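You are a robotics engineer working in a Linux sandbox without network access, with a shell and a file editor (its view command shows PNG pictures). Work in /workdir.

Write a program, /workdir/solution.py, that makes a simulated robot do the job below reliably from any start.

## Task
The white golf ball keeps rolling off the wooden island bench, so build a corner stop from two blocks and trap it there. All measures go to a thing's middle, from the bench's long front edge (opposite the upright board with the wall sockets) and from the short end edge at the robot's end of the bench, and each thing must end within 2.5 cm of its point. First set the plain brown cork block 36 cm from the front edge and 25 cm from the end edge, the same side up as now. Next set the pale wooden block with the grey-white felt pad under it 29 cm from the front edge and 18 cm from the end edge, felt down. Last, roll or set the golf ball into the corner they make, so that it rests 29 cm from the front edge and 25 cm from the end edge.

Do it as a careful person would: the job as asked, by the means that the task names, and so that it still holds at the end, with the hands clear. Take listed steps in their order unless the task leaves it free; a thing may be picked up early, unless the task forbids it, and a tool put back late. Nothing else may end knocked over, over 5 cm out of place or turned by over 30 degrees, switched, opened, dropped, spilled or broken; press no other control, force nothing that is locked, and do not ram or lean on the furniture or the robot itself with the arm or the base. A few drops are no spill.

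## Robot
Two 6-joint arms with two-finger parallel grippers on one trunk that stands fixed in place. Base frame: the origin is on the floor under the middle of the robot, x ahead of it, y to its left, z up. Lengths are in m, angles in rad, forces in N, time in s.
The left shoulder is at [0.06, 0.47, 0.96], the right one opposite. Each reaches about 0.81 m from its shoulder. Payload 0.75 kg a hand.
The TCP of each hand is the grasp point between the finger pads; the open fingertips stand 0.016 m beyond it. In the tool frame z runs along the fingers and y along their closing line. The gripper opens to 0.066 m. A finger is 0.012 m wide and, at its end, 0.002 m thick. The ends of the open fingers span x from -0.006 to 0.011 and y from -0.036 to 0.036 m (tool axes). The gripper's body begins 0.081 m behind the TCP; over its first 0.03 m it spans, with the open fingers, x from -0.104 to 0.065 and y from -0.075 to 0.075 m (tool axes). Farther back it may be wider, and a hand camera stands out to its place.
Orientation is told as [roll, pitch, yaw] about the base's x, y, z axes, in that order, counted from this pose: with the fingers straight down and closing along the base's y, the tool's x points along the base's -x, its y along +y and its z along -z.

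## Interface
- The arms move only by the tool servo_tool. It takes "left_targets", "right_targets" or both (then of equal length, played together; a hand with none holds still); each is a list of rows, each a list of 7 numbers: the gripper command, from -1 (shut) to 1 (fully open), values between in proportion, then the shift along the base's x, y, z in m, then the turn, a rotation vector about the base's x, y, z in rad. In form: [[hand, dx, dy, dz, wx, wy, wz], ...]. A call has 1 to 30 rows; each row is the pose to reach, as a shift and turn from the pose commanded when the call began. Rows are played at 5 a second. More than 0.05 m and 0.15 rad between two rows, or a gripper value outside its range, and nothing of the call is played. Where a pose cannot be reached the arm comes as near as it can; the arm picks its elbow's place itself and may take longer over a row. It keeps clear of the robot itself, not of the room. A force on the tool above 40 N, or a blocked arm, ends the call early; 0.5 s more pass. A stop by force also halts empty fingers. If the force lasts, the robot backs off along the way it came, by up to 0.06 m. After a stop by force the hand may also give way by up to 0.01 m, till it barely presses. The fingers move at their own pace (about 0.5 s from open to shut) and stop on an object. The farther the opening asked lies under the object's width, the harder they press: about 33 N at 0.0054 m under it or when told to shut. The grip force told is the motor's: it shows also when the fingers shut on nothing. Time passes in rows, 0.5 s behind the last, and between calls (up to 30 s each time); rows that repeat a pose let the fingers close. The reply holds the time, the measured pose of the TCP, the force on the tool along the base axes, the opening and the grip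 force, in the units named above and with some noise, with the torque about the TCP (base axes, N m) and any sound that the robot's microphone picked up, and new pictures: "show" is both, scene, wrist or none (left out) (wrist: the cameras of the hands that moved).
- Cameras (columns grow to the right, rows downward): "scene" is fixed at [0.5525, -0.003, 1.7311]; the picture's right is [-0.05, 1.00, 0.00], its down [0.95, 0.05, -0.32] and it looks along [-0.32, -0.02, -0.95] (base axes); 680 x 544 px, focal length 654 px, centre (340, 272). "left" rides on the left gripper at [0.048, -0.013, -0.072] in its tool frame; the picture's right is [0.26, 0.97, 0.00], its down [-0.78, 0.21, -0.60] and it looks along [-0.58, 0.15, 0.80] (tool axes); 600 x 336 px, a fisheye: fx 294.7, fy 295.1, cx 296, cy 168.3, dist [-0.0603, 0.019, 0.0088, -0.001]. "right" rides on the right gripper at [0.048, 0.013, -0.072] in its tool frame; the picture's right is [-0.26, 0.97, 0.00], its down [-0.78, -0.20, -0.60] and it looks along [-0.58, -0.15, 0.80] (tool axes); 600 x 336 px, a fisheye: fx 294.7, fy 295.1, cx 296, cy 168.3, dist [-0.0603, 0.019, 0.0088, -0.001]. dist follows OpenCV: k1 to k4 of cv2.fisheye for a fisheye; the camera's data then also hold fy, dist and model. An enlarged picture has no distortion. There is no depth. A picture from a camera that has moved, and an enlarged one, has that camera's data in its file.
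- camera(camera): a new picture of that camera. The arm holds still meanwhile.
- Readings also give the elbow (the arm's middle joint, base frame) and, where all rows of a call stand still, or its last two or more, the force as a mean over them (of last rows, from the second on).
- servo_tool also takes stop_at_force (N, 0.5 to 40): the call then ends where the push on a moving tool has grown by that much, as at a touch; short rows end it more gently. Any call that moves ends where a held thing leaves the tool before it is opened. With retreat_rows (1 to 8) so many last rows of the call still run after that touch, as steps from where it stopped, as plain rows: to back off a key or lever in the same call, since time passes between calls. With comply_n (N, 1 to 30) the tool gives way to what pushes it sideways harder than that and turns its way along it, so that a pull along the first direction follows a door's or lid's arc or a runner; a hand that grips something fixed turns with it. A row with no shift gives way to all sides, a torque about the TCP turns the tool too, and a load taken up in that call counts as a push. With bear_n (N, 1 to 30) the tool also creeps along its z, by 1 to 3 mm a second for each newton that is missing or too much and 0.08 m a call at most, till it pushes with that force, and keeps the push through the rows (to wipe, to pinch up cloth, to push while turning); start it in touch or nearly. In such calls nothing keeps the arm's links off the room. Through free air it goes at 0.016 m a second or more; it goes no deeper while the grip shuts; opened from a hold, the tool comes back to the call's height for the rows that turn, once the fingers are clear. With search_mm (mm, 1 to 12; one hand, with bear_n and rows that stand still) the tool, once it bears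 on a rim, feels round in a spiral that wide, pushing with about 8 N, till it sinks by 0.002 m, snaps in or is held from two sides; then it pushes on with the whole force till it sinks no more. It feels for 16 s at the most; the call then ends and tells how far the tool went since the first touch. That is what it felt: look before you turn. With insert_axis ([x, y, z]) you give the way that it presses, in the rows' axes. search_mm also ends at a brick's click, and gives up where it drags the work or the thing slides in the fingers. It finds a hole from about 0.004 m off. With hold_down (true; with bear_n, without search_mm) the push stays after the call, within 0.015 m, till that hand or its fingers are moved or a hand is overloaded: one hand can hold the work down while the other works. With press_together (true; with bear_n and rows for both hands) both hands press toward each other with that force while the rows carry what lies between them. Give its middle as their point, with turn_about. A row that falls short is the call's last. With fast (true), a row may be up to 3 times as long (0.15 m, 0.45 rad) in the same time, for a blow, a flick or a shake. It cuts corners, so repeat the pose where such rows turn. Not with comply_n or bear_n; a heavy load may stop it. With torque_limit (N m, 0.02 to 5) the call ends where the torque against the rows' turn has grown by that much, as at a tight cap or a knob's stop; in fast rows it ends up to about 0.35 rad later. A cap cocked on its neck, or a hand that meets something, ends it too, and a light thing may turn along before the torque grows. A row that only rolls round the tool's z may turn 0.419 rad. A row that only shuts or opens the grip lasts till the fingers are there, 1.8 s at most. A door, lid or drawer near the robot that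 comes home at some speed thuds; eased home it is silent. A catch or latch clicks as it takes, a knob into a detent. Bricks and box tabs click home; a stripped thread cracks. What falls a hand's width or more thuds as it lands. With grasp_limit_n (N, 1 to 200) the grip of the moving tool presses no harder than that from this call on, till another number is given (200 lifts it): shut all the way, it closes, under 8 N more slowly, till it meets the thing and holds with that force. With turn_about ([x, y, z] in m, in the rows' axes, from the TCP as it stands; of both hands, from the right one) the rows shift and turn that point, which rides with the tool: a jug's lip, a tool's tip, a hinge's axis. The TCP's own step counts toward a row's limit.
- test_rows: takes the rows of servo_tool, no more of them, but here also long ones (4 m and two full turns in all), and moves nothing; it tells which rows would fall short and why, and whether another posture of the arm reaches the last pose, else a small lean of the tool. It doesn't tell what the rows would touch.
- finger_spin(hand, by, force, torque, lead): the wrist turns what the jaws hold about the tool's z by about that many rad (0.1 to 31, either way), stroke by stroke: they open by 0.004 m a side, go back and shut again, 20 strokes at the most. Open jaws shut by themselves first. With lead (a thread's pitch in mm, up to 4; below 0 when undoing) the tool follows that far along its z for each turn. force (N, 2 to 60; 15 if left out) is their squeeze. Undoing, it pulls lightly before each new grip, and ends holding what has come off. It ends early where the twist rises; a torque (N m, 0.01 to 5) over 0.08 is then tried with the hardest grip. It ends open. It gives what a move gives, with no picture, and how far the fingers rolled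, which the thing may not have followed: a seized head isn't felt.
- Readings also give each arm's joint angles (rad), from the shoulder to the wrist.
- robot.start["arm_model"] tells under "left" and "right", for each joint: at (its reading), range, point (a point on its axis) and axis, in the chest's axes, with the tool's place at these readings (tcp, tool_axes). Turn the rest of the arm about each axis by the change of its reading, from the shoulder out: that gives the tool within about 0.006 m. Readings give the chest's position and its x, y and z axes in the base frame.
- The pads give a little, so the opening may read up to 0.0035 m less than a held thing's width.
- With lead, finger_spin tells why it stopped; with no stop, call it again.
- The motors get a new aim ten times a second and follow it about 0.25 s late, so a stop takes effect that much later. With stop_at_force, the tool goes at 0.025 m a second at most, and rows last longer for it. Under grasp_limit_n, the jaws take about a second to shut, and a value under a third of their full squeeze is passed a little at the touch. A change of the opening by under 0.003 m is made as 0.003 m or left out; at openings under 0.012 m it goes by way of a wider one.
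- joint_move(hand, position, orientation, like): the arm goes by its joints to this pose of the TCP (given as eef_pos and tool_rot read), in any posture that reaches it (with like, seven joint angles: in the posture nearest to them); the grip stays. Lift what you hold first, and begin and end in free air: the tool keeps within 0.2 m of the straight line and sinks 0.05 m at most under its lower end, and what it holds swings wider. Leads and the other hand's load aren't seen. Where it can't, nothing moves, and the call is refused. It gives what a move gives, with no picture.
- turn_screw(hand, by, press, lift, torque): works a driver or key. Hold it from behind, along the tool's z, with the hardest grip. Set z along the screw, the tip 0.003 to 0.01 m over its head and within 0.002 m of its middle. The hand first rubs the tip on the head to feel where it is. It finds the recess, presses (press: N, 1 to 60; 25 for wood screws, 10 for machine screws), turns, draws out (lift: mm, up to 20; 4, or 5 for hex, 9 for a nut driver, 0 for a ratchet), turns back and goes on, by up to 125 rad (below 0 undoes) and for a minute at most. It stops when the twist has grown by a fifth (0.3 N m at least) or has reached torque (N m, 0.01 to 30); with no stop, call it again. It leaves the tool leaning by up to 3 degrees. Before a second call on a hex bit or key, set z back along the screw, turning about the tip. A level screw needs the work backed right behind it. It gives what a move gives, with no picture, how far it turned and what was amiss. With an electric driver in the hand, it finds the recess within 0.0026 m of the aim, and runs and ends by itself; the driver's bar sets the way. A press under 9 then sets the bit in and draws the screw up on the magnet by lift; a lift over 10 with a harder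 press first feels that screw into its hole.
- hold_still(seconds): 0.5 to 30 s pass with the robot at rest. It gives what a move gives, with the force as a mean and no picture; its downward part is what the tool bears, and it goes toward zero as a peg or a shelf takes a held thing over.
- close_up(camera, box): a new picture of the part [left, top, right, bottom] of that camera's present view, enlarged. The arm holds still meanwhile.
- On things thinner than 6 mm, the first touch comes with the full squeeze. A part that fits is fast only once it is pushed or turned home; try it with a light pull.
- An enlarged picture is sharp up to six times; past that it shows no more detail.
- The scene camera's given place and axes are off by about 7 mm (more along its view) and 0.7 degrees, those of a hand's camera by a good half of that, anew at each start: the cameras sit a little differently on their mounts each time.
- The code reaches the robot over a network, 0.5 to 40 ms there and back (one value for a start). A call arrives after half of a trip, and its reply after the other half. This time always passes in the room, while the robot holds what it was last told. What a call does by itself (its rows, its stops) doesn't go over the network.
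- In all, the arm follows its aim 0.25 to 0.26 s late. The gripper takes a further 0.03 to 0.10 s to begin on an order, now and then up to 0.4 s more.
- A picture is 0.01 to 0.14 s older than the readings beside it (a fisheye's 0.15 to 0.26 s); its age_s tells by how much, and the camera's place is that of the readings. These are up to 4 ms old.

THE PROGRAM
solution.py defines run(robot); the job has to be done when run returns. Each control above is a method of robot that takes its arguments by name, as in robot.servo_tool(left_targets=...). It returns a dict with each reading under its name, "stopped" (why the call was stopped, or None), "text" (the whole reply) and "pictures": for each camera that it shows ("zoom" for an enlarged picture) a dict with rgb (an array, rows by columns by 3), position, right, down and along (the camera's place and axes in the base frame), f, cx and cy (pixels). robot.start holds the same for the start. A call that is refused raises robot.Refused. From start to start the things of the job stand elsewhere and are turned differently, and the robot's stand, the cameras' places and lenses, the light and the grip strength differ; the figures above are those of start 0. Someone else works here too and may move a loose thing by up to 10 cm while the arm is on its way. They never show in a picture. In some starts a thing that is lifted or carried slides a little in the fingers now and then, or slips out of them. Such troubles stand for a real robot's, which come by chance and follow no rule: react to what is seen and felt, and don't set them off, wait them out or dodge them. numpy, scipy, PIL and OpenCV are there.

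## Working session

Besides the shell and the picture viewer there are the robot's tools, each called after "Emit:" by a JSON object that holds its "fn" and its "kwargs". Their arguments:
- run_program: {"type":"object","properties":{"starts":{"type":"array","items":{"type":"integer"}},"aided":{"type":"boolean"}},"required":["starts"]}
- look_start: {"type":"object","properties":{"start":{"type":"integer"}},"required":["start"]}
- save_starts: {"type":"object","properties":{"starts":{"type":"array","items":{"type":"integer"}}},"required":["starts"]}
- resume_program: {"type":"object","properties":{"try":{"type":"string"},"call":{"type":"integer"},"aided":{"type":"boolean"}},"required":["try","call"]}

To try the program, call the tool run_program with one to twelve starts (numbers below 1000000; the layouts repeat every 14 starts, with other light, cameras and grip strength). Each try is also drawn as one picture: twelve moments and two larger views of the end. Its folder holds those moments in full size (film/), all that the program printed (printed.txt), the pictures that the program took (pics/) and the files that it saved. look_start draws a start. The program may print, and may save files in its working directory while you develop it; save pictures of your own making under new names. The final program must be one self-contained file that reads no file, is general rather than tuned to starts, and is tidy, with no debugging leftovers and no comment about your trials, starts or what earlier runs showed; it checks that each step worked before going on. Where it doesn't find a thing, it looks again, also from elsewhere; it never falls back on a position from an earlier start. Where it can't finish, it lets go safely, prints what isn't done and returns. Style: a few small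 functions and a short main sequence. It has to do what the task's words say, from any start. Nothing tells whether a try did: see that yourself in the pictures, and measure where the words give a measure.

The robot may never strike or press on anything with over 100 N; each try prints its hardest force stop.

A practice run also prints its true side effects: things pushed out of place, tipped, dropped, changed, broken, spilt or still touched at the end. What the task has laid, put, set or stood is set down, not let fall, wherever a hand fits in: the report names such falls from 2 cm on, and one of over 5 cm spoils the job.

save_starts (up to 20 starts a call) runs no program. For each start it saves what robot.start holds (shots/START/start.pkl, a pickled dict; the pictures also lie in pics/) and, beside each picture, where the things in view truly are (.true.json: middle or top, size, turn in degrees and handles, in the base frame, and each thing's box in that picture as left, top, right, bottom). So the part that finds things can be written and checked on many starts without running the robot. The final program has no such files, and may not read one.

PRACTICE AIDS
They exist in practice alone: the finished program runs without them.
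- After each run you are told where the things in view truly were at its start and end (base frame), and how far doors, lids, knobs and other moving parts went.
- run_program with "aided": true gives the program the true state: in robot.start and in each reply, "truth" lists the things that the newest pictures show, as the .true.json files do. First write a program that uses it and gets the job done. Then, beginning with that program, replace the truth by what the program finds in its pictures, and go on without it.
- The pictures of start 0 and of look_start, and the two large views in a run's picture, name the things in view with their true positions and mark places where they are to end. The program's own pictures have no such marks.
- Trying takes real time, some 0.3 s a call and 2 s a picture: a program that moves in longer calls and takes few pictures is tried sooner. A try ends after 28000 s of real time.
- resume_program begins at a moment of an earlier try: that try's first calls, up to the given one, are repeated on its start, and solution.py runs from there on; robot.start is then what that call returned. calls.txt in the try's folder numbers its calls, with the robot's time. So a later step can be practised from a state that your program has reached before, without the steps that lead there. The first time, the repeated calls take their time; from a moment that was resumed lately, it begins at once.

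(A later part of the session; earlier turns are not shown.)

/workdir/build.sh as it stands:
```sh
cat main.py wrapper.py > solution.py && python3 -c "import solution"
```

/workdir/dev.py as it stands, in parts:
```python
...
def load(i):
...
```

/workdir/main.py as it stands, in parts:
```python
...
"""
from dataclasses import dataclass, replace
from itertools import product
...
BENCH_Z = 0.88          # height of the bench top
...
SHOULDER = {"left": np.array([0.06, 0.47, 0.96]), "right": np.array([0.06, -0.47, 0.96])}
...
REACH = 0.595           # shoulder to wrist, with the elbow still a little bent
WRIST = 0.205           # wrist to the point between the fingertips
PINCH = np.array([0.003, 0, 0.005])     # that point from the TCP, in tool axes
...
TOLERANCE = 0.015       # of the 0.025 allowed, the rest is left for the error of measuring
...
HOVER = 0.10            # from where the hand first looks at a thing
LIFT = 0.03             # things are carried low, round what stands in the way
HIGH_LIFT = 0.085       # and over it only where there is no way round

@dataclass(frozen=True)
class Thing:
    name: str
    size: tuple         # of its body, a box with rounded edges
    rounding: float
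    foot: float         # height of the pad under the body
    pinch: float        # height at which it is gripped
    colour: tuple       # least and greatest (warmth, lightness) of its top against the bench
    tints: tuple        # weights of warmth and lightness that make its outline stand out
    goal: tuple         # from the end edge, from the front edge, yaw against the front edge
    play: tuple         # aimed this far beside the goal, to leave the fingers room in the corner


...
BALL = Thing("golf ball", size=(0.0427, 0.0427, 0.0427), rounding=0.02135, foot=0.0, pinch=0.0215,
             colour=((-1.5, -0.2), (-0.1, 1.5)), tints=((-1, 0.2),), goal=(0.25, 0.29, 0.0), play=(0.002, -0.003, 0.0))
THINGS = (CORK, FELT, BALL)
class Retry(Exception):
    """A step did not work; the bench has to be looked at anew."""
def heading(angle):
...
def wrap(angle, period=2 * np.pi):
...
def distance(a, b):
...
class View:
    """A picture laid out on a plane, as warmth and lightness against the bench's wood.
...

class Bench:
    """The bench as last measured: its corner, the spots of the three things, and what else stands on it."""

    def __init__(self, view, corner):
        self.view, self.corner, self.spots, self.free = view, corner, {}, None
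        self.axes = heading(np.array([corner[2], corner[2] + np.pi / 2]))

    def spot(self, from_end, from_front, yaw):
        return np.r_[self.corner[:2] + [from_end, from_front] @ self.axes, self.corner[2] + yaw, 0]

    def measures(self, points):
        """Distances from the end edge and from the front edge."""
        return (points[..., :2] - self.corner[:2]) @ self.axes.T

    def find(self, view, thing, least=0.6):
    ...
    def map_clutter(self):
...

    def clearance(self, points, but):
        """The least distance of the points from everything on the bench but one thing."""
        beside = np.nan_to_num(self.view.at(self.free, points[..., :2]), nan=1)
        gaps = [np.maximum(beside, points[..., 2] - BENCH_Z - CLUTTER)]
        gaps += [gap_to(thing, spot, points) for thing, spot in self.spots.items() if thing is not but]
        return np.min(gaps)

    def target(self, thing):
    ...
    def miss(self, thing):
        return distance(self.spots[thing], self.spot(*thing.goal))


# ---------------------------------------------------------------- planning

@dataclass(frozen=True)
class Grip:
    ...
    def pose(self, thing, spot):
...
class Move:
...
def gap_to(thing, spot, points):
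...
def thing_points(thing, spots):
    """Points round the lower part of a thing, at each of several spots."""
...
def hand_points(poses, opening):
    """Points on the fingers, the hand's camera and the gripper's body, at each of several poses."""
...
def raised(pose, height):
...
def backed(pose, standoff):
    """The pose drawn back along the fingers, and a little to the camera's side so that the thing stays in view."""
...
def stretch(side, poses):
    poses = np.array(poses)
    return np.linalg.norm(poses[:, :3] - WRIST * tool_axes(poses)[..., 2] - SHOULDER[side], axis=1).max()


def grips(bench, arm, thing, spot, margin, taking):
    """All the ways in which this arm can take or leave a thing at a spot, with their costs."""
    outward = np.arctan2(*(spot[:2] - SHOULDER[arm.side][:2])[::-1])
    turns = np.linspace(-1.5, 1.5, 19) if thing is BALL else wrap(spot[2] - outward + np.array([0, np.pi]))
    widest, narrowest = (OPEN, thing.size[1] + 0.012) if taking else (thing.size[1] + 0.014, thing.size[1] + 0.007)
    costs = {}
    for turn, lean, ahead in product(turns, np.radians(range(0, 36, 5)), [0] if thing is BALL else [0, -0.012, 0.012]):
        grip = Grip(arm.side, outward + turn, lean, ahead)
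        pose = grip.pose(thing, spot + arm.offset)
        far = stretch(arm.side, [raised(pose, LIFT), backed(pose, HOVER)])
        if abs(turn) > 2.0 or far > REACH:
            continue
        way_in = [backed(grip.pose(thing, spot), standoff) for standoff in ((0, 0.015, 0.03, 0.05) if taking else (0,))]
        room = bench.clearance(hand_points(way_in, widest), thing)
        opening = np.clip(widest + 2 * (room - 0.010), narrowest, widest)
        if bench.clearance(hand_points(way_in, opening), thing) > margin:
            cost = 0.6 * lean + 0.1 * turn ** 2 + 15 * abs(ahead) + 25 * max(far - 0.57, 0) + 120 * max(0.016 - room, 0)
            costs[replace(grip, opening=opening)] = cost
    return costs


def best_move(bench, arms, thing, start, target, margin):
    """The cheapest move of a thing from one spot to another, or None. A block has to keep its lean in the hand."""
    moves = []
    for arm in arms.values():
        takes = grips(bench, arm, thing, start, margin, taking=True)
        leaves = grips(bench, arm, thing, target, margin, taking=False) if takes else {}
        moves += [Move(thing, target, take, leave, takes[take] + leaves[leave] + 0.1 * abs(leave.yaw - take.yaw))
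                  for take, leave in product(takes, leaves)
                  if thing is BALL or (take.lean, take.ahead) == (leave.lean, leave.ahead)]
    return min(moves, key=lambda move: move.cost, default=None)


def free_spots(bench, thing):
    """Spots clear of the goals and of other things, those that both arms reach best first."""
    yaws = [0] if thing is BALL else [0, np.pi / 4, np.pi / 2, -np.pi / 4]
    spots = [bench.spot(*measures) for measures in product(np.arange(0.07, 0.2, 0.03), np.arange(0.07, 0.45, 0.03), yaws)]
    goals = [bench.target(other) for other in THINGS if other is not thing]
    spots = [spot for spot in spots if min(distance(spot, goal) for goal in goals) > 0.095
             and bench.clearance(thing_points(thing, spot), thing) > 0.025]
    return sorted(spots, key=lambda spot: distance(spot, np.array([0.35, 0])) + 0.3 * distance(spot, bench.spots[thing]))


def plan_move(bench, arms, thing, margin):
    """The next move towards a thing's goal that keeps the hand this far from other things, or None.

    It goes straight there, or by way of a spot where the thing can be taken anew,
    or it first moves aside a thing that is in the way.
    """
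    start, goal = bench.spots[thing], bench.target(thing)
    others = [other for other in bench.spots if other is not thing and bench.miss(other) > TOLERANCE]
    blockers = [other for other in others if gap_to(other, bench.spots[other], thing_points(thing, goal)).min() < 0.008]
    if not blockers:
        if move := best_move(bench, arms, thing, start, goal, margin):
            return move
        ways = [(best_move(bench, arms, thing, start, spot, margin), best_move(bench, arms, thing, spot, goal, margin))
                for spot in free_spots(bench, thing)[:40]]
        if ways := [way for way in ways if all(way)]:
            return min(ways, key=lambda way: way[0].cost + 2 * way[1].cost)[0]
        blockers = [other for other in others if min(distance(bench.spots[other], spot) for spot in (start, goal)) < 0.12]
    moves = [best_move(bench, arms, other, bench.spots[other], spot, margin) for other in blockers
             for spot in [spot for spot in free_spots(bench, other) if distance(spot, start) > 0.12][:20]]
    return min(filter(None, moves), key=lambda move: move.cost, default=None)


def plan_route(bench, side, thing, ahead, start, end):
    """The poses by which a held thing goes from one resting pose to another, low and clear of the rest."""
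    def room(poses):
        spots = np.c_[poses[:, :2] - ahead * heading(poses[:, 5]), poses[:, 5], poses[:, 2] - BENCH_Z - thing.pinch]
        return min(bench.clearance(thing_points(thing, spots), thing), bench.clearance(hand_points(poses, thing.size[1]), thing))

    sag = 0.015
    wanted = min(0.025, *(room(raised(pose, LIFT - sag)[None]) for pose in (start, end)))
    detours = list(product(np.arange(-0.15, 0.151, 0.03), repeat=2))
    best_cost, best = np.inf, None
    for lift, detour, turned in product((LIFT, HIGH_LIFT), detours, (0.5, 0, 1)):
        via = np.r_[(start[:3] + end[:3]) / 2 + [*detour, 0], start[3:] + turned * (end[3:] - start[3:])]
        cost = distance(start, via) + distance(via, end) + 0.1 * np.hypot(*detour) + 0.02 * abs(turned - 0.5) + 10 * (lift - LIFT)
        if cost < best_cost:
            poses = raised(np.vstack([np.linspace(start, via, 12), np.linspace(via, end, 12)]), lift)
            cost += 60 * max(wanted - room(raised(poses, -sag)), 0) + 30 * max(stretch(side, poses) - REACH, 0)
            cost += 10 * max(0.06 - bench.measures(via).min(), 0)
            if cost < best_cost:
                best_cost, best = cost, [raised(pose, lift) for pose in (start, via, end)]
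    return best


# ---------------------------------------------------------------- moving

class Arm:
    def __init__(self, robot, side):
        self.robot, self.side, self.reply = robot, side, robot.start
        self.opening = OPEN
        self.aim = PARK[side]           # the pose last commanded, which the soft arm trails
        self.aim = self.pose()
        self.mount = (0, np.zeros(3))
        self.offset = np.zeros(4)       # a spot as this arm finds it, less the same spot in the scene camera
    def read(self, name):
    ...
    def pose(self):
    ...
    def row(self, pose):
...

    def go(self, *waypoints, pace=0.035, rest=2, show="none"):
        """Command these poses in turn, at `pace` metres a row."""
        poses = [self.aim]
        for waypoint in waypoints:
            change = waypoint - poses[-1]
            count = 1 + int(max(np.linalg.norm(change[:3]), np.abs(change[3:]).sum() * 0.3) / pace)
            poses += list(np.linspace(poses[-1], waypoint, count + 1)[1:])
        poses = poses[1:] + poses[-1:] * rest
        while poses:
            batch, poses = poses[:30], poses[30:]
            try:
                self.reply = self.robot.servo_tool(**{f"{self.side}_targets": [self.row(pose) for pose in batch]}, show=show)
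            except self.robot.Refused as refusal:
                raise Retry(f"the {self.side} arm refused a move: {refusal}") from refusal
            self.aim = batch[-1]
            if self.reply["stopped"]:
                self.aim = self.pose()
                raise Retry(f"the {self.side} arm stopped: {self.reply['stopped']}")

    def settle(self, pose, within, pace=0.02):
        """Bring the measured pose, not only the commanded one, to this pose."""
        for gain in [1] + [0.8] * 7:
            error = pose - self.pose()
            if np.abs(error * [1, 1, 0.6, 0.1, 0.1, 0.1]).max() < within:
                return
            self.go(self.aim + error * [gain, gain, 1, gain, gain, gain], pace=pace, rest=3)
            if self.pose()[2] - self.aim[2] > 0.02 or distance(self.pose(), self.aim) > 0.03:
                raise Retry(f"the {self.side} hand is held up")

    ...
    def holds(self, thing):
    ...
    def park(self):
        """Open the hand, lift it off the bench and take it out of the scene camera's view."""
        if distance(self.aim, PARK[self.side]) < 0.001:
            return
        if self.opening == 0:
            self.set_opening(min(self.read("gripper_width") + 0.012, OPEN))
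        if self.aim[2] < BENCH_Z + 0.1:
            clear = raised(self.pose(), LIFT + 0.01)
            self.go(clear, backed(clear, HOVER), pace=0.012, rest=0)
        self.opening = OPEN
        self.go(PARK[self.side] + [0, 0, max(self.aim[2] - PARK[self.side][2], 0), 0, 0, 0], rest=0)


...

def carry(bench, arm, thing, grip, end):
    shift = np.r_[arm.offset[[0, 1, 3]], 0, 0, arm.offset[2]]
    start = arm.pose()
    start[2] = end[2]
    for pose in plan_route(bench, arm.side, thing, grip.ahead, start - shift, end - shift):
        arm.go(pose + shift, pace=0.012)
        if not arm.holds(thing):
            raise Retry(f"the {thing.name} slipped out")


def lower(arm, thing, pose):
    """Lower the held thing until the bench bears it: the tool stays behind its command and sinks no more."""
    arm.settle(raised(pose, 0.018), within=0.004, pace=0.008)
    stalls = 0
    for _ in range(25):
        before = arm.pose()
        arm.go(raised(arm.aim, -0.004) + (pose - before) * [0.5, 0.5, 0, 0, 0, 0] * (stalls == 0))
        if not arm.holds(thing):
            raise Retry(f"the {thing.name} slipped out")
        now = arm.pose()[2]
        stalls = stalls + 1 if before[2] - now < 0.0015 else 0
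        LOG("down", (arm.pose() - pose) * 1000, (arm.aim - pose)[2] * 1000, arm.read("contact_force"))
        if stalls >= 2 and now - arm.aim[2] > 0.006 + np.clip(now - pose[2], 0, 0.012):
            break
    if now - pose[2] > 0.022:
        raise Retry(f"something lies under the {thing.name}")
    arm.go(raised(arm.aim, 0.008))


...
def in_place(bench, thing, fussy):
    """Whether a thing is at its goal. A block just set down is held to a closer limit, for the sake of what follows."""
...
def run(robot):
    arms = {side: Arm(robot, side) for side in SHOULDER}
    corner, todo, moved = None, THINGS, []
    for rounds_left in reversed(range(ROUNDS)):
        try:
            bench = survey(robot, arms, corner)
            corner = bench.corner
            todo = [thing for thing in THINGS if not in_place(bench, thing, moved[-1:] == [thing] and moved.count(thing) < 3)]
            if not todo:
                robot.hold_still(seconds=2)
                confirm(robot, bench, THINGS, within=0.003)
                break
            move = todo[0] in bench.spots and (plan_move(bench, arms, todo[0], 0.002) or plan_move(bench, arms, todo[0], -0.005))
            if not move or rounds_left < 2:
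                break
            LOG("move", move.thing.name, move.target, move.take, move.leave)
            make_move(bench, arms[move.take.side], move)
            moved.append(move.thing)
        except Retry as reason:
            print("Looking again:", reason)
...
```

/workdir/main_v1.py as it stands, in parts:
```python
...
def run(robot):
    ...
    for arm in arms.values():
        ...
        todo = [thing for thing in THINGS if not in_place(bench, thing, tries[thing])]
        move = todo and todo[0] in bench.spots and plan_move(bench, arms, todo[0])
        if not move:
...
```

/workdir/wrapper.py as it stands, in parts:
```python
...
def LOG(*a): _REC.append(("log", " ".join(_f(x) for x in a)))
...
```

```bash
cd /workdir && python3 score.py 'runs/011*'
```

```text
runs/011_start10 102 calls |  
  3 C l -91/25>-0/25 |  
  9 C l -91/20>-0/20 off(-19,-0,-4) grip(0,-1,0) w0.044 | c(5,4) 
  38 F l -1/15>-90/15 off(-16,-3,-3) grip(0,0,-2) w0.039 | c(4,4) f(1,-3) 
  68 B r 25/0>17/30 off(-12,-6,-6) grip(1,-0,1) w0.040 | c(4,4) f(1,-3) g(8,-7)
runs/011_start11 112 calls |  
  3 C l -90/25>0/25 off(2,-10,4) grip(-1,0,-0) w0.044 | c(-2,0) 
  36 F l -1/15>-90/15 [45 F moved 28,43,0] [46 share 0.00] | c(-2,0) 
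  49 F l 1/15>-90/15 off(2,-7,-3) grip(0,0,-2) w0.039 | c(-2,0) f(-8,1) 
  79 B r 36/0>29/30 off(6,-8,-3) grip(1,-0,-0) w0.040 | c(-2,0) f(-8,1) g(4,-5)
runs/011_start12 134 calls |  
  3 C r 91/0>135/0 off(-5,6,-5) grip(-0,-0,-1) w0.044 |  
  34 C l -44/20>0/20 off(-4,15,-4) grip(1,0,-1) w0.044 | c(5,4) 
  71 F l 1/15>-90/15 off(-4,14,-5) grip(0,1,-2) w0.044 | c(5,5) f(-1,4) 
  101 B r 31/0>18/30 off(0,10,-5) grip(0,0,-1) w0.040 | c(5,4) f(-1,4) g(10,-4)
runs/011_start13 182 calls |  
  4 C r 90/0>135/0 off(-2,5,-4) grip(-0,2,-1) w0.044 |  
  33 C l -43/30>0/30 [45 share 0.64] off(-2,9,0) grip(1,-1,1) w0.044 | c(2,6) 
  70 F l 0/15>-90/15 off(-0,7,-2) grip(-0,2,-3) w0.039 | c(1,6) f(-5,2) 
  100 B l -33/5>7/30 off(1,6,-1) grip(0,-1,1) w0.041 [120 STOP stopped in row 3 (left hand): the force on the too] | c(1,6) f(-5,2) 
  139 B l -32/5>7/30 off(1,6,-1) grip(2,1,0) w0.040 | c(2,6) f(-5,2) g(4,-1)
runs/011_start21 95 calls |  
  3 C l -90/15>-0/15 off(1,4,-1) [15 C moved 3,0,1] grip(2,-1,-0) w0.044 | c(-3,1) 
  32 F l 0/15>-90/15 off(4,4,-2) grip(2,2,-0) w0.039 | c(-3,1) f(-2,-1) 
  62 B r 24/0>19/30 off(3,12,-1) grip(3,-1,-1) w0.040 | c(-3,1) f(-2,-1) g(2,-1)
runs/011_start53 140 calls |  
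  3 C l -90/25>-0/25 [5 C moved -15,-72,0] [7 share 0.32] |  
  9 C r 90/30>90/30 off(-5,-10,-4) [24 C moved 3,0,1] grip(1,-1,0) w0.044 |  
  47 C l -90/15>-0/15 off(-4,-14,1) grip(-1,-0,-1) w0.044 | c(1,-1) 
  78 F l -1/15>-90/15 off(-5,-9,-3) grip(1,0,-2) w0.039 | c(1,-1) f(-4,3) 
  109 B r 26/0>19/35 off(-0,-10,-1) [121 B moved 1,-3,0] grip(0,-2,-1) w0.040 | c(1,-1) f(-4,3) g(5,-5)
```

```bash
cd /workdir && python3 trace.py runs/011_start13 114 124; python3 show.py runs/011_start13 down | awk '$1>=114 && $1<=124' | grep TRUE;  python3 trace.py runs/011_start12 82 88; python3 show.py runs/011_start12 grip | awk '$1>=80 && $1<=98'
```

```text
114 l 10 cmd [-3.2  3.1 85.3] moved [-1.2  2.0 79.2] lag [-1.2  2.0 -6.0] [0.3 0.4 0.2] z107 F [-13  23 -10] w41
115 l 17 cmd [109.4  39.9   0.4] moved [106.8  39.2  -5.1] lag [ -3.8   1.3 -11.5] [ 0.9  1.4 -0.6] z101 F [-11  13  -6] w41
116 l 17 cmd [109.0  39.1   0.2] moved [102.7  36.3   8.6] lag [-10.0  -1.6  -3.0] [-0.2  1.0 -2.1] z110 F [-10  10  -2] w41
117 l 12 cmd [ 10.0   1.5 -64.0] moved [  8.0   4.2 -83.1] lag [-12.1   1.1 -22.2] [ 1.1  2.2 -1.9] z27 F [ 22 -25   1] w41
118 l 6 cmd [ 1.6 -2.1 19.1] moved [ 1.3 -1.0  9.1] lag [-12.4   2.2 -32.2] [ 1.8  2.8 -1.7] z36 F [ 0  1 -9] w41
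119 l 5 cmd [ 0.6 -1.3 10.0] moved [ 2.4 -2.0 11.7] lag [-10.6   1.6 -30.6] [ 1.8  2.7 -1.4] z48 F [ 6 -8 -5] w41
120 l 3 cmd [-0.8  0.2 -4.0] moved [-0.5 -0.9 -1.9] lag [0.0 0.0 0.0] [0.0 0.0 0.0] z46 F [ 3 -3  1] w41
121 l 8 cmd [-0.0  0.0 67.1] moved [ 0.1  0.5 50.7] lag [  0.1   0.5 -16.4] [-0.5 -0.7 -0.0] z97 F [-9 10  0] w41
122 l 17 cmd [-109.5  -38.5   -0.2] moved [-107.6  -36.4  -20.4] lag [  2.0   2.6 -36.6] [1.0 0.8 0.5] z76 F [ 6 -8 -5] w40
123 l 17 cmd [-110.0  -39.3   -0.4] moved [-109.9  -39.6   20.0] lag [  2.1   2.3 -16.2] [-0.7  0.1  0.7] z96 F [-7 14 -5] w40
124 l 10 cmd [ -2.1  -2.3 -50.8] moved [ -2.4  -2.7 -43.6] lag [ 1.8  1.9 -9.0] [-1.5  0.2  0.8] z52 F [ 3 -4  7] w40
114    TRUE B (0.327, -0.016, 0.981, 0, 0)
115    TRUE B (0.434, 0.021, 0.976, 0, 0)
116    TRUE B (0.538, 0.057, 0.985, 0, 0)
117    TRUE B (0.546, 0.061, 0.901, 0, 0)
118    TRUE B (0.548, 0.06, 0.911, 0, 0)
119    TRUE B (0.55, 0.058, 0.922, 0, 0)
120    TRUE B (0.549, 0.057, 0.92, 0, 0)
121    TRUE B (0.55, 0.057, 0.971, 0, 0)
122    TRUE B (0.441, 0.022, 0.951, 0, 0)
123    TRUE B (0.33, -0.016, 0.971, 0, 0)
124    TRUE B (0.328, -0.019, 0.928, 0, 0)
82 l 5 cmd [ 18.8  -0.1 -25.5] moved [ 17.6   0.3 -26.9] lag [-3.7  1.9  3.8] [-0.7 -0.0 -0.2] z25 F [-1  2  5] w66
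83 l 3 cmd [0.0 0.0 0.0] moved [ 0.2  0.2 -0.9] lag [-3.5  2.1  2.9] [-0.6 -0.0 -0.2] z24 F [-6  8  2] w45
84 l 3 cmd [0.0 0.0 0.0] moved [1.2 0.1 0.2] lag [-2.3  2.2  3.1] [-0.5 -0.4 -0.2] z24 F [0 1 4] w44
85 l 5 cmd [-2.3  2.2 33.1] moved [-2.7  5.3 11.9] lag [ -2.7   5.3 -18.1] [ 1.8  1.0 -0.2] z36 F [ 0 -1 -9] w44
86 l 22 cmd [ 45.8 -18.5  -0.0] moved [ 45.2 -21.0  18.1] lag [-3.3  2.8  0.0] [-0.2  0.8  0.0] z54 F [-11  14  -2] w44
87 l 22 cmd [ 45.1 -17.8  -0.0] moved [ 45.0 -17.9  -1.1] lag [-3.4  2.7 -1.1] [ 0.3  1.3 -0.1] z53 F [-17  17  -4] w44
88 l 5 cmd [  3.4  -2.7 -10.9] moved [ 4.9 -3.5 -7.2] lag [-1.8  1.9  2.6] [-0.1  1.5 -0.3] z46 F [ 2 -2  4] w44
83    TRUE F (0.332, 0.047, 0.899, 0.0, 0)
84    TRUE F (0.333, 0.047, 0.899, 0.0, 0)
84 grip [ 0.2 0.7 -2.1 5. -2.2 -5.8] 0.044 31.700
85    TRUE F (0.331, 0.053, 0.911, 0.0, 2)
86    TRUE F (0.376, 0.033, 0.928, -44.0, 3)
87    TRUE F (0.422, 0.017, 0.924, -88.0, 5)
88    TRUE F (0.427, 0.014, 0.917, -88.0, 5)
89    TRUE F (0.426, 0.015, 0.911, -88.0, 5)
90    TRUE F (0.427, 0.015, 0.908, -88.0, 5)
91    TRUE F (0.427, 0.015, 0.905, -88.0, 5)
92    TRUE F (0.427, 0.016, 0.901, -89.0, 3)
93    TRUE F (0.427, 0.016, 0.9, -89.0, 3)
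94    TRUE F (0.427, 0.015, 0.9, -89.0, 3)
95    TRUE F (0.427, 0.014, 0.9, -89.0, 3)
96    TRUE F (0.426, 0.015, 0.9, -89.0, 2)
98    TRUE F (0.427, 0.015, 0.899, -89.0, 0)
```

```bash
cd /workdir && python3 - <<'EOF'
s=open('main.py').read()
a=s.index('def plan_route('); b=s.index('# ---------------------------------------------------------------- moving')
s=s[:a]+'''def plan_route(bench, side, thing, ahead, start, end):
    """The poses by which a held thing goes from one resting pose to another, low and clear of the rest."""
    def path(vias):
        corners = [start, *vias, end]
        return np.vstack([np.linspace(a, b, 10) for a, b in zip(corners, corners[1:])])

    def room(poses):
        spots = np.c_[poses[:, :2] - ahead * heading(poses[:, 5]), poses[:, 5], poses[:, 2] - BENCH_Z - thing.pinch]
        points = np.hstack([thing_points(thing, spots), hand_points(poses, thing.size[1])])
        return bench.gaps(points + [0, 0, LIFT / 2], thing).min(1)

    def cost(vias):
        poses = path(vias)
        steps = np.linalg.norm(np.diff(poses, axis=0) * [1, 1, 1, 0.1, 0.1, 0.1], axis=1)
        trouble = (1000 * np.maximum(0.025 - room(poses), 0) ** 2 + 40 * np.maximum(stretch(side, raised(poses, LIFT)) - 0.585, 0)
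                   + 20 * np.maximum(0.06 - bench.measures(poses).min(1), 0))
        return steps @ (1 + 15 * (trouble[1:] + trouble[:-1])) + 0.3 * trouble.max()

    straight = np.linspace(start, end, 4)[1:3]
    vias = min((straight + [x, y, 0, 0, 0, 0] for x, y in product(np.arange(-0.15, 0.151, 0.05), repeat=2)), key=cost)
    nudges = np.diag([0.01, 0.01, 0, 0, 0.04 * (thing is BALL), 0.1] * 2).reshape(-1, 2, 6)
    for size, nudge in product((3, 3, 2, 1, 1, 1), nudges[nudges.any((1, 2))]):
        vias = min((vias + sign * size * nudge for sign in (0, 1, -1)), key=cost)
        vias[:, 4] = np.clip(vias[:, 4], -MAX_LEAN, 0) if thing is BALL else vias[:, 4]
    LOG("route", room(path(vias)).min(), stretch(side, raised(path(vias), LIFT)).max(), vias[:, [0, 1, 4, 5]].ravel())
    if room(path(vias)).min() < min(0, room(np.array([start, end])).min() - 0.003):
        return raised(np.array([start, end]), HIGH_LIFT)
    return raised(np.array([start, *vias, end]), LIFT)


'''+s[b:]
s=s.replace('''    def clearance(self, points, but):
        """The least distance of the points from everything on the bench but one thing."""''','''    def gaps(self, points, but):
        """The distances of points from everything on the bench but one thing."""''').replace("        return np.min(gaps)\n","        return np.min(gaps, 0)\n")
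s=s.replace("bench.clearance(hand_points(way_in, widest), thing)","bench.gaps(hand_points(way_in, widest), thing).min()").replace("bench.clearance(hand_points(way_in, opening), thing)","bench.gaps(hand_points(way_in, opening), thing).min()").replace("bench.clearance(thing_points(thing, spot), thing)","bench.gaps(thing_points(thing, spot), thing).min()")
s=s.replace("- SHOULDER[side], axis=1).max()","- SHOULDER[side], axis=1)").replace("backed(pose, HOVER)])\n        if abs(turn)","backed(pose, HOVER)]).max()\n        if abs(turn)")
s=s.replace("np.radians(range(0, 36, 5))","np.linspace(0, MAX_LEAN, 8)").replace("WRIST = 0.205 ","MAX_LEAN = np.radians(35)\nWRIST = 0.205 ")

a=s.index('    def go(self'); b=s.index('    def settle(')
s=s[:a]+'''    def play(self, pose, pace, rest, show):
        """Command a straight move to a pose; returns why it was stopped, if it was."""
        change = pose - self.aim
        count = 1 + int(max(np.linalg.norm(change[:3]), np.abs(change[3:]).sum() * 0.3) / pace)
        poses = list(np.linspace(self.aim, pose, count + 1)[1:]) + [pose] * rest
        for batch in (poses[first:first + 30] for first in range(0, len(poses), 30)):
            try:
                self.reply = self.robot.servo_tool(**{f"{self.side}_targets": [self.row(step) for step in batch]}, show=show)
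            except self.robot.Refused as refusal:
                return f"refused: {refusal}"
            self.aim = self.pose() if self.reply["stopped"] else batch[-1]
            if self.reply["stopped"]:
                return self.reply["stopped"]
        return None

    def go(self, pose, pace=0.035, rest=2, show="none"):
        """Move at `pace` metres a row. Friction alone can stop a stretched arm, so a stop by force gets one slow retry."""
        stopped = self.play(pose, pace, rest, show)
        if stopped and "force" in stopped:
            stopped = self.play(pose, 0.008, rest, show)
        if stopped:
            raise Retry(f"the {self.side} arm stopped: {stopped}")

'''+s[b:]
s=s.replace('''            self.go(clear, backed(clear, HOVER), pace=0.012, rest=0)
''','''            self.go(clear, pace=0.012, rest=0)
            self.go(backed(clear, HOVER), pace=0.02, rest=0)
''')
s=s.replace('''    arm.settle(raised(pose, 0.018), within=0.004, pace=0.008)
    stalls = 0
    for _ in range(25):
        before = arm.pose()
        arm.go(raised(arm.aim, -0.004) + (pose - before) * [0.5, 0.5, 0, 0, 0, 0] * (stalls == 0))
''','''    arm.go(arm.aim + (pose - arm.pose()) * [1, 1, 0, 1, 1, 1], pace=0.008)
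    stalls = 0
    for _ in range(40):
        before = arm.pose()
        aloft = stalls == 0 or before[2] - arm.aim[2] < -0.008
        arm.go(raised(arm.aim, -0.004) + (pose - before) * [0.5, 0.5, 0, 0, 0, 0] * aloft)
''')
open('main.py','w').write(s)
EOF
cat > t17.py <<'EOF'
"""replan logged moves offline: routes"""
import pickle,sys,glob,re,time,types,numpy as np,main as M
msgs=[]; M.LOG=lambda *a: msgs.append(a)
np.set_printoptions(precision=3,suppress=True,linewidth=200)
num=lambda s: np.array([float(x) for x in re.findall(r'-?\d+\.\d*(?:e-?\d+)?',s)])
def cases(pats):
  for d in sorted(sum((glob.glob(a) for a in pats),[])):
    cam=None
    for e in pickle.load(open(d+'/log.pkl','rb')):
        if e[0]=='camera': cam=e[2]['pictures']['scene']
        if e[0]=='log' and e[1].startswith('bench'):
            b=M.Bench(M.View(cam),num(e[1])[:3])
            for nm,body in re.findall(r'(\w+ \w+): \((.*?)\)',e[1]): b.spots[[t for t in M.THINGS if t.name==nm][0]]=num(body)[2:]
            b.map_clutter()
        if e[0]=='log' and e[1].startswith('move'):
            yield d,b,[t for t in M.THINGS if t.name in e[1]][0],e[1]
if __name__=='__main__':
  R=[]
  for d,b,th,t in cases(sys.argv[1:]):
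    g=[M.Grip(s,np.radians(float(y)),np.radians(float(l)),float(a)) for s,y,l,a in re.findall(r'<(\w+) yaw (\S+) lean (\S+) ahead (\S+)',t)]
    t0=time.time(); r=M.plan_route(b,g[0].side,th,g[1].ahead,g[0].pose(th,b.spots[th]),g[1].pose(th,num(t)[:4])); m=msgs[-1]
    L=np.linalg.norm(np.diff(r[:,:2],axis=0),axis=1).sum(); R.append((m[1],m[2],L,time.time()-t0))
    if m[1]<0.012 or m[2]>0.596 or len(r)==2: print(d[5:],th.name,g[0].side,'room %.0f stretch %.3f len %.2f'%(m[1]*1e3,m[2],L),m[3],'HIGH'*(len(r)==2))
  print(np.percentile(R,[0,10,50,90,100],axis=0).T)
EOF
OMP_NUM_THREADS=1 python3 t17.py 'runs/010*' 'runs/011*'
```

```text
010_start14 golf ball left room -6 stretch 0.576 len 0.23 [ 0.451  0.1   -0.28  -0.563  0.486  0.109 -0.465 -0.311] HIGH
010_start8 golf ball right room 21 stretch 0.596 len 0.28 [ 0.442 -0.084 -0.324  0.401  0.516 -0.046 -0.607  0.279] 
011_start12 cork block left room 20 stretch 0.619 len 0.21 [ 0.434  0.01  -0.349 -0.912  0.469  0.041 -0.349 -0.456] 
011_start13 golf ball left room -6 stretch 0.596 len 0.23 [ 0.442  0.153 -0.313 -0.043  0.485  0.129 -0.418  0.089] HIGH
011_start13 golf ball left room -5 stretch 0.596 len 0.23 [ 0.436  0.145 -0.353 -0.032  0.467  0.15  -0.458  0.095] HIGH
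011_start21 felt block left room 7 stretch 0.575 len 0.25 [ 0.325  0.073 -0.262 -0.124  0.393  0.019 -0.262 -1.247] 
[[-0.006  0.016  0.024  0.034  0.041]
 [ 0.517  0.55   0.576  0.593  0.619]
 [ 0.011  0.087  0.202  0.277  0.311]
 [ 0.307  0.323  0.354  0.425  0.454]]
```

```bash
cd /workdir && python3 - <<'EOF'
s=open('main.py').read()
a=s.index('def plan_route('); b=s.index('# ---------------------------------------------------------------- moving')
route='''def plan_route(bench, arm, thing, ahead, start, end):
    """The poses by which a held thing goes from one resting pose to another, low and clear of the rest, and their cost."""
    def path(vias):
        corners = [start, *vias, end]
        return np.vstack([np.linspace(a, b, 10) for a, b in zip(corners, corners[1:])])

    def room(poses):
        poses = poses - np.r_[arm.offset[[0, 1, 3]], 0, 0, arm.offset[2]]
        spots = np.c_[poses[:, :2] - ahead * heading(poses[:, 5]), poses[:, 5], poses[:, 2] - BENCH_Z - thing.pinch]
        points = np.hstack([thing_points(thing, spots), hand_points(poses, thing.size[1])])
        return bench.gaps(points + [0, 0, LIFT / 2], thing).min(1)

    def cost(vias):
        poses = path(vias)
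        steps = np.linalg.norm(np.diff(poses, axis=0) * [1, 1, 1, 0.1, 0.1, 0.1], axis=1)
        trouble = (2000 * np.maximum(0.022 - room(poses), 0) ** 2
                   + 1500 * np.maximum(stretch(arm.side, raised(poses, LIFT)) - 0.58, 0) ** 2
                   + 20 * np.maximum(0.06 - bench.measures(poses).min(1), 0))
        return steps @ (1 + 10 * (trouble[1:] + trouble[:-1])) + 0.3 * trouble.max()

    straight = np.linspace(start, end, 4)[1:3]
    guesses = [straight]
    if thing is BALL:
        guesses.append(np.c_[straight[:, :4], [[-MAX_LEAN, outward(arm.side, end)]] * 2])
    vias = min((guess + [x, y, 0, 0, 0, 0] for guess in guesses for x, y in product(np.arange(-0.15, 0.151, 0.05), repeat=2)), key=cost)
    nudges = np.diag([0.01, 0.01, 0, 0, 0.04 * (thing is BALL), 0.1] * 2).reshape(-1, 2, 6)
    for size, nudge in product((3, 3, 2, 1, 1, 1), nudges[nudges.any((1, 2))]):
        tries = [vias + sign * size * nudge for sign in (1, -1)]
        vias = min([vias] + [guess for guess in tries if not nudge[:, 4].any() or np.abs(guess[:, 4]).max() <= MAX_LEAN], key=cost)
    LOG("route", room(path(vias)).min(), stretch(arm.side, raised(path(vias), LIFT)).max(), cost(vias), vias[:, [0, 1, 4, 5]].ravel())
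    if room(path(vias)).min() < min(0, room(np.array([start, end])).min() - 0.003):
        return raised(np.array([start, end]), HIGH_LIFT), cost(vias) + 5
    return raised(np.array([start, *vias, end]), LIFT), cost(vias)


'''
s=s[:a]+s[b:]
s=s.replace('def best_move(',route+'def best_move(')
s=s.replace('''def grips(bench''','''def outward(side, place):
    return np.arctan2(*(place[:2] - SHOULDER[side][:2])[::-1])


def grips(bench''')
s=s.replace('''    outward = np.arctan2(*(spot[:2] - SHOULDER[arm.side][:2])[::-1])
''','''    facing = outward(arm.side, spot)
''').replace("wrap(spot[2] - outward +","wrap(spot[2] - facing +").replace("Grip(arm.side, outward + turn","Grip(arm.side, facing + turn")
a=s.index('def best_move('); b=s.index('def free_spots(')
s=s[:a]+'''def moves(bench, arms, thing, start, target, margin):
    """Each arm's cheapest move of a thing from one spot to another. A block has to keep its lean in the hand."""
    for arm in arms.values():
        takes = grips(bench, arm, thing, start, margin, taking=True)
        leaves = grips(bench, arm, thing, target, margin, taking=False) if takes else {}
        ways = [Move(thing, target, take, leave, takes[take] + leaves[leave] + 0.1 * abs(leave.yaw - take.yaw))
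                for take, leave in product(takes, leaves)
                if thing is BALL or (take.lean, take.ahead) == (leave.lean, leave.ahead)]
        yield from sorted(ways, key=lambda move: move.cost)[:1]


def best_move(bench, arms, choices):
    """Of the cheapest few moves, the one that costs least with its route; None if there is none."""
    def total(move):
        arm, thing = arms[move.take.side], move.thing
        start, end = move.take.pose(thing, bench.spots[thing] + arm.offset), move.leave.pose(thing, move.target + arm.offset)
        return move.cost + plan_route(bench, arm, thing, move.take.ahead, start, end)[1]

    return min(sorted(choices, key=lambda move: move.cost)[:4], key=total, default=None)


'''+s[b:]
a=s.index('    if not blockers:\n        if move := best_move'); b=s.index('# ---------------------------------------------------------------- moving')
s=s[:a]+'''    if not blockers:
        choices = list(moves(bench, arms, thing, start, goal, margin)) or [
            replace(first, cost=first.cost + 2 * second.cost) for spot in free_spots(bench, thing)[:40]
            for first, second in product(moves(bench, arms, thing, start, spot, margin), moves(bench, arms, thing, spot, goal, margin))]
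        if choices:
            return best_move(bench, arms, choices)
        blockers = [other for other in others if min(distance(bench.spots[other], spot) for spot in (start, goal)) < 0.12]
    return best_move(bench, arms, [move for other in blockers
                                   for spot in [spot for spot in free_spots(bench, other) if distance(spot, start) > 0.12][:20]
                                   for move in moves(bench, arms, other, bench.spots[other], spot, margin)])


'''+s[b:]
a=s.index('def carry('); b=s.index('def lower(')
s=s[:a]+'''def carry(bench, arm, thing, grip, end):
    start = raised(arm.pose(), end[2] - arm.pose()[2])
    for pose in plan_route(bench, arm, thing, grip.ahead, start, end)[0]:
        arm.go(pose, pace=0.012)
        if not arm.holds(thing):
            raise Retry(f"the {thing.name} slipped out")


'''+s[b:]
open('main.py','w').write(s)
s=open('t17.py').read()
a=s.index("if __name__")
s=s[:a]+'''if __name__=='__main__':
  R=[]
  arms={k:types.SimpleNamespace(side=k,offset=np.zeros(4)) for k in M.SHOULDER}
  for d,b,th,t in cases(sys.argv[1:]):
    t0=time.time(); mv=M.plan_move(b,arms,th,0.002) or M.plan_move(b,arms,th,-0.005)
    if mv is None: print(d,th.name,'NONE'); continue
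    g=mv.take,mv.leave; th=mv.thing
    r,c=M.plan_route(b,arms[g[0].side],th,g[1].ahead,g[0].pose(th,b.spots[th]),g[1].pose(th,mv.target)); m=msgs[-1]
    L=np.linalg.norm(np.diff(r[:,:2],axis=0),axis=1).sum(); R.append((m[1],m[2],L,time.time()-t0,mv.cost,c))
    if m[1]<0.012 or m[2]>0.596 or len(r)==2 or mv.cost>2.5: print(d[5:],th.name,g[0].side,'%.0f/%.0f>%.0f/%.0f'%tuple(np.degrees([g[0].yaw,g[0].lean,g[1].yaw,g[1].lean])),'room %.0f stretch %.3f len %.2f cost %.1f %.1f'%(m[1]*1e3,m[2],L,mv.cost,c),m[4],'HIGH'*(len(r)==2))
  print(np.percentile(R,[0,10,50,90,100],axis=0).T)
'''
open('t17.py','w').write(s)
EOF
OMP_NUM_THREADS=1 python3 t17.py 'runs/010*' 'runs/011*'
```

```text
010_start14 golf ball left -41/5>-32/35 room 14 stretch 0.596 len 0.29 cost 2.0 1.3 [ 0.462 -0.08  -0.611 -1.03   0.537 -0.039 -0.611 -0.83 ] 
011_start21 felt block left 0/20>-90/20 room 10 stretch 0.561 len 0.26 cost 0.7 1.2 [ 0.315  0.073 -0.349 -0.022  0.373  0.039 -0.349 -0.847] 
[[0.01  0.017 0.022 0.034 0.041]
 [0.49  0.549 0.571 0.588 0.596]
 [0.009 0.085 0.202 0.28  0.307]
 [0.7   0.782 1.107 5.281 6.099]
 [0.458 0.604 1.088 2.033 2.324]
 [0.012 0.123 0.256 0.667 1.338]]
```

```bash
cd /workdir && cat > t18.py <<'EOF'
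import sys,types,numpy as np,main as M,t17,copy
from multiprocessing import Pool
msgs=t17.msgs
firsts={}
for d,b,th,t in t17.cases(['runs/008*','runs/009*','runs/010*','runs/011*']):
    firsts.setdefault(int(d.split('start')[1])%14,b)
def sim(seed):
    rs=np.random.RandomState(seed); lay=seed%14; b=copy.copy(firsts[lay]); b.spots=dict(b.spots)
    arms={k:types.SimpleNamespace(side=k,offset=np.zeros(4)) for k in M.SHOULDER}
    k=rs.choice(3,p=[.4,.3,.3]); th0=M.THINGS[k]; done=False; log=f'{seed} L{lay}'; n=0
    for it in range(10):
        todo=[t for t in M.THINGS if not M.in_place(b,t,False)]
        if not todo: return n,log
        if todo[0] is th0 and not done:
            done=True
            while 1:
                s=b.spots[th0]+np.r_[rs.uniform(.04,.1)*M.heading(rs.uniform(0,7)),rs.uniform(-.5,.5),0]; P=M.thing_points(th0,s)
                if b.gaps(P,th0).min()>.006 and b.measures(s).min()>.025: break
            b.spots[th0]=s; log+=f' moved {th0.name[:4]} to {b.measures(s).round(3)} {np.degrees(s[2]):.0f}'
        mv=M.plan_move(b,arms,todo[0],0.002)
        if not mv: mv=M.plan_move(b,arms,todo[0],-0.005); log+=' TIGHT'
        if not mv: return -1,log+' NONE '+todo[0].name
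        th=mv.thing; r,c=M.plan_route(b,arms[mv.take.side],th,mv.take.ahead,mv.take.pose(th,b.spots[th]),mv.leave.pose(th,mv.target))
        log+=f' {th.name[0]}{mv.take.side[0]}'+' HIGH'*(len(r)==2)+(' ROOM%.0f'%(msgs[-1][1]*1e3))*(msgs[-1][1]<.004); n+=1
        b.spots[th]=mv.target+np.r_[rs.randn(2)*.0035,rs.randn()*.03,0]
    return -2,log+' LOOP'
if __name__=='__main__':
    R=Pool(2).map(sim,range(int(sys.argv[1]),int(sys.argv[2])),1)
    for n,log in R:
        if n<0 or n>5 or any(w in log for w in('HIGH','TIGHT','ROOM')): print(n,log)
    print(np.unique([r[0] for r in R],return_counts=True))
EOF
time OMP_NUM_THREADS=1 timeout 570 python3 t18.py 0 112
```

```text
multiprocessing.pool.RemoteTraceback: 
"""
Traceback (most recent call last):
  File "/workdir/t18.py", line 24, in sim
    log+=f' {th.name[0]}{mv.take.side[0]}'+' HIGH'*(len(r)==2)+(' ROOM%.0f'%(msgs[-1][1]*1e3))*(msgs[-1][1]<.004); n+=1
                                                               ~~~~~~~~~~~~~~~~~~~~~~~~~~~~~~~^^~~~~~~~~~~~~~~~~~
TypeError: can't multiply sequence by non-int of type 'numpy.bool'
"""

The above exception was the direct cause of the following exception:

Traceback (most recent call last):
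  File "/workdir/t18.py", line 28, in <module>
    R=Pool(2).map(sim,range(int(sys.argv[1]),int(sys.argv[2])),1)
TypeError: can't multiply sequence by non-int of type 'numpy.bool'

real	2m56.519s
user	5m35.790s
sys	0m1.116s
```

```bash
cd /workdir && sed -i 's/\*(msgs\[-1\]\[1\]<.004)/*bool(msgs[-1][1]<.004)/' t18.py && time OMP_NUM_THREADS=1 python3 t18.py 0 112
```

```text
3 28 L0 cl fl moved golf to [0.111 0.287] 28 gl ROOM4
-2 50 L8 cr cl moved felt to [0.116 0.426] 3 gr gr gr gr gr gr gr gr LOOP
4 71 L1 moved cork to [0.189 0.074] 74 cr cl ROOM1 fl gl
-2 100 L2 cl moved felt to [0.125 0.404] 4 gr gr gr gr gr gr gr gr gr LOOP
(array([-2,  3,  4]), array([ 2, 59, 51]))
real	8m21.518s
user	15m35.067s
sys	0m1.236s
```

```bash
cd /workdir && python3 - <<'EOF'
s=open('main.py').read()
a=s.index('def plan_move('); b=s.index('# ---------------------------------------------------------------- moving')
s=s[:a]+'''def moves_to_goal(bench, arms, thing, margin):
    """The moves straight to a thing's goal, or else to a spot from where it can be taken on to it."""
    start, goal = bench.spots[thing], bench.target(thing)
    if any(gap_to(other, bench.spots[other], thing_points(thing, goal)).min() < 0.008 for other in bench.loose(thing)):
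        return []
    return list(moves(bench, arms, thing, start, goal, margin)) or [
        replace(first, cost=first.cost + 2 * second.cost) for spot in free_spots(bench, thing)[:40]
        for first, second in product(moves(bench, arms, thing, start, spot, margin), moves(bench, arms, thing, spot, goal, margin))]


def plan_move(bench, arms, thing):
    """The next move for a thing, or None. It may be one that takes another thing out of its way."""
    nearness = lambda spot: min(distance(spot, bench.spots[thing]), distance(spot, bench.target(thing)))
    loose = sorted(bench.loose(thing), key=lambda other: nearness(bench.spots[other]))
    cleared = replace(bench, spots={other: spot for other, spot in bench.spots.items() if other not in loose})
    for margin in (0.002, -0.005):
        choices = moves_to_goal(bench, arms, thing, margin)
        for other in loose if not choices and moves_to_goal(cleared, arms, thing, margin) else ():
            aside = [spot for spot in free_spots(bench, other) if nearness(spot) > 0.13][:20]
            choices = choices or [move for spot in aside for move in moves(bench, arms, other, bench.spots[other], spot, margin)]
        if choices:
            return best_move(bench, arms, choices)
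    return None


'''+s[b:]
s=s.replace('''class Bench:
    """The bench as last measured: its corner, the spots of the three things, and what else stands on it."""

    def __init__(self, view, corner):
        self.view, self.corner, self.spots, self.free = view, corner, {}, None
        self.axes = heading(np.array([corner[2], corner[2] + np.pi / 2]))
''','''@dataclass
class Bench:
    """The bench as last measured: its corner, the spots of the three things, and what else stands on it."""
    view: View
    corner: np.ndarray
    spots: dict = field(default_factory=dict)
    free: np.ndarray = None     # over the view, the distance to the nearest clutter

    @property
    def axes(self):
        return heading(self.corner[2] + np.array([0, np.pi / 2]))
''').replace("import dataclass, replace","import dataclass, field, replace")
s=s.replace('''        return distance(self.spots[thing], self.spot(*thing.goal))
''','''        return distance(self.spots[thing], self.spot(*thing.goal))

    def loose(self, but):
        """The other things that aren't at their goals yet."""
        return [thing for thing in self.spots if thing is not but and self.miss(thing) > TOLERANCE]
''')
s=s.replace("(plan_move(bench, arms, todo[0], 0.002) or plan_move(bench, arms, todo[0], -0.005))","plan_move(bench, arms, todo[0])")
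s=s.replace("    return min(sorted(choices, key=lambda move: move.cost)[:4], key=total, default=None)","    return min(sorted(choices, key=lambda move: move.cost)[:4], key=total)").replace("with its route; None if there is none.","with its route.")
open('main.py','w').write(s)
s=open('t18.py').read()
s=s.replace("mv=M.plan_move(b,arms,todo[0],0.002)","mv=M.plan_move(b,arms,todo[0])").replace("        if not mv: mv=M.plan_move(b,arms,todo[0],-0.005); log+=' TIGHT'\n","")
s=s.replace("range(int(sys.argv[1]),int(sys.argv[2]))","eval(sys.argv[1])").replace("if n<0 or n>5 or","if n<0 or n>4 or")
open('t18.py','w').write(s)
s=open('t17.py').read(); s=s.replace("M.plan_move(b,arms,th,0.002) or M.plan_move(b,arms,th,-0.005)","M.plan_move(b,arms,th)"); open('t17.py','w').write(s)
EOF
sh build.sh; OMP_NUM_THREADS=1 python3 t18.py "[50,100,71,28]"
```

```text
4 50 L8 cr cl moved felt to [0.116 0.426] 3 fl ROOM0 gl
4 71 L1 moved cork to [0.189 0.074] 74 cr cl ROOM1 fl gl
3 28 L0 cl fl moved golf to [0.111 0.287] 28 gl ROOM4
(array([3, 4]), array([2, 2]))
```

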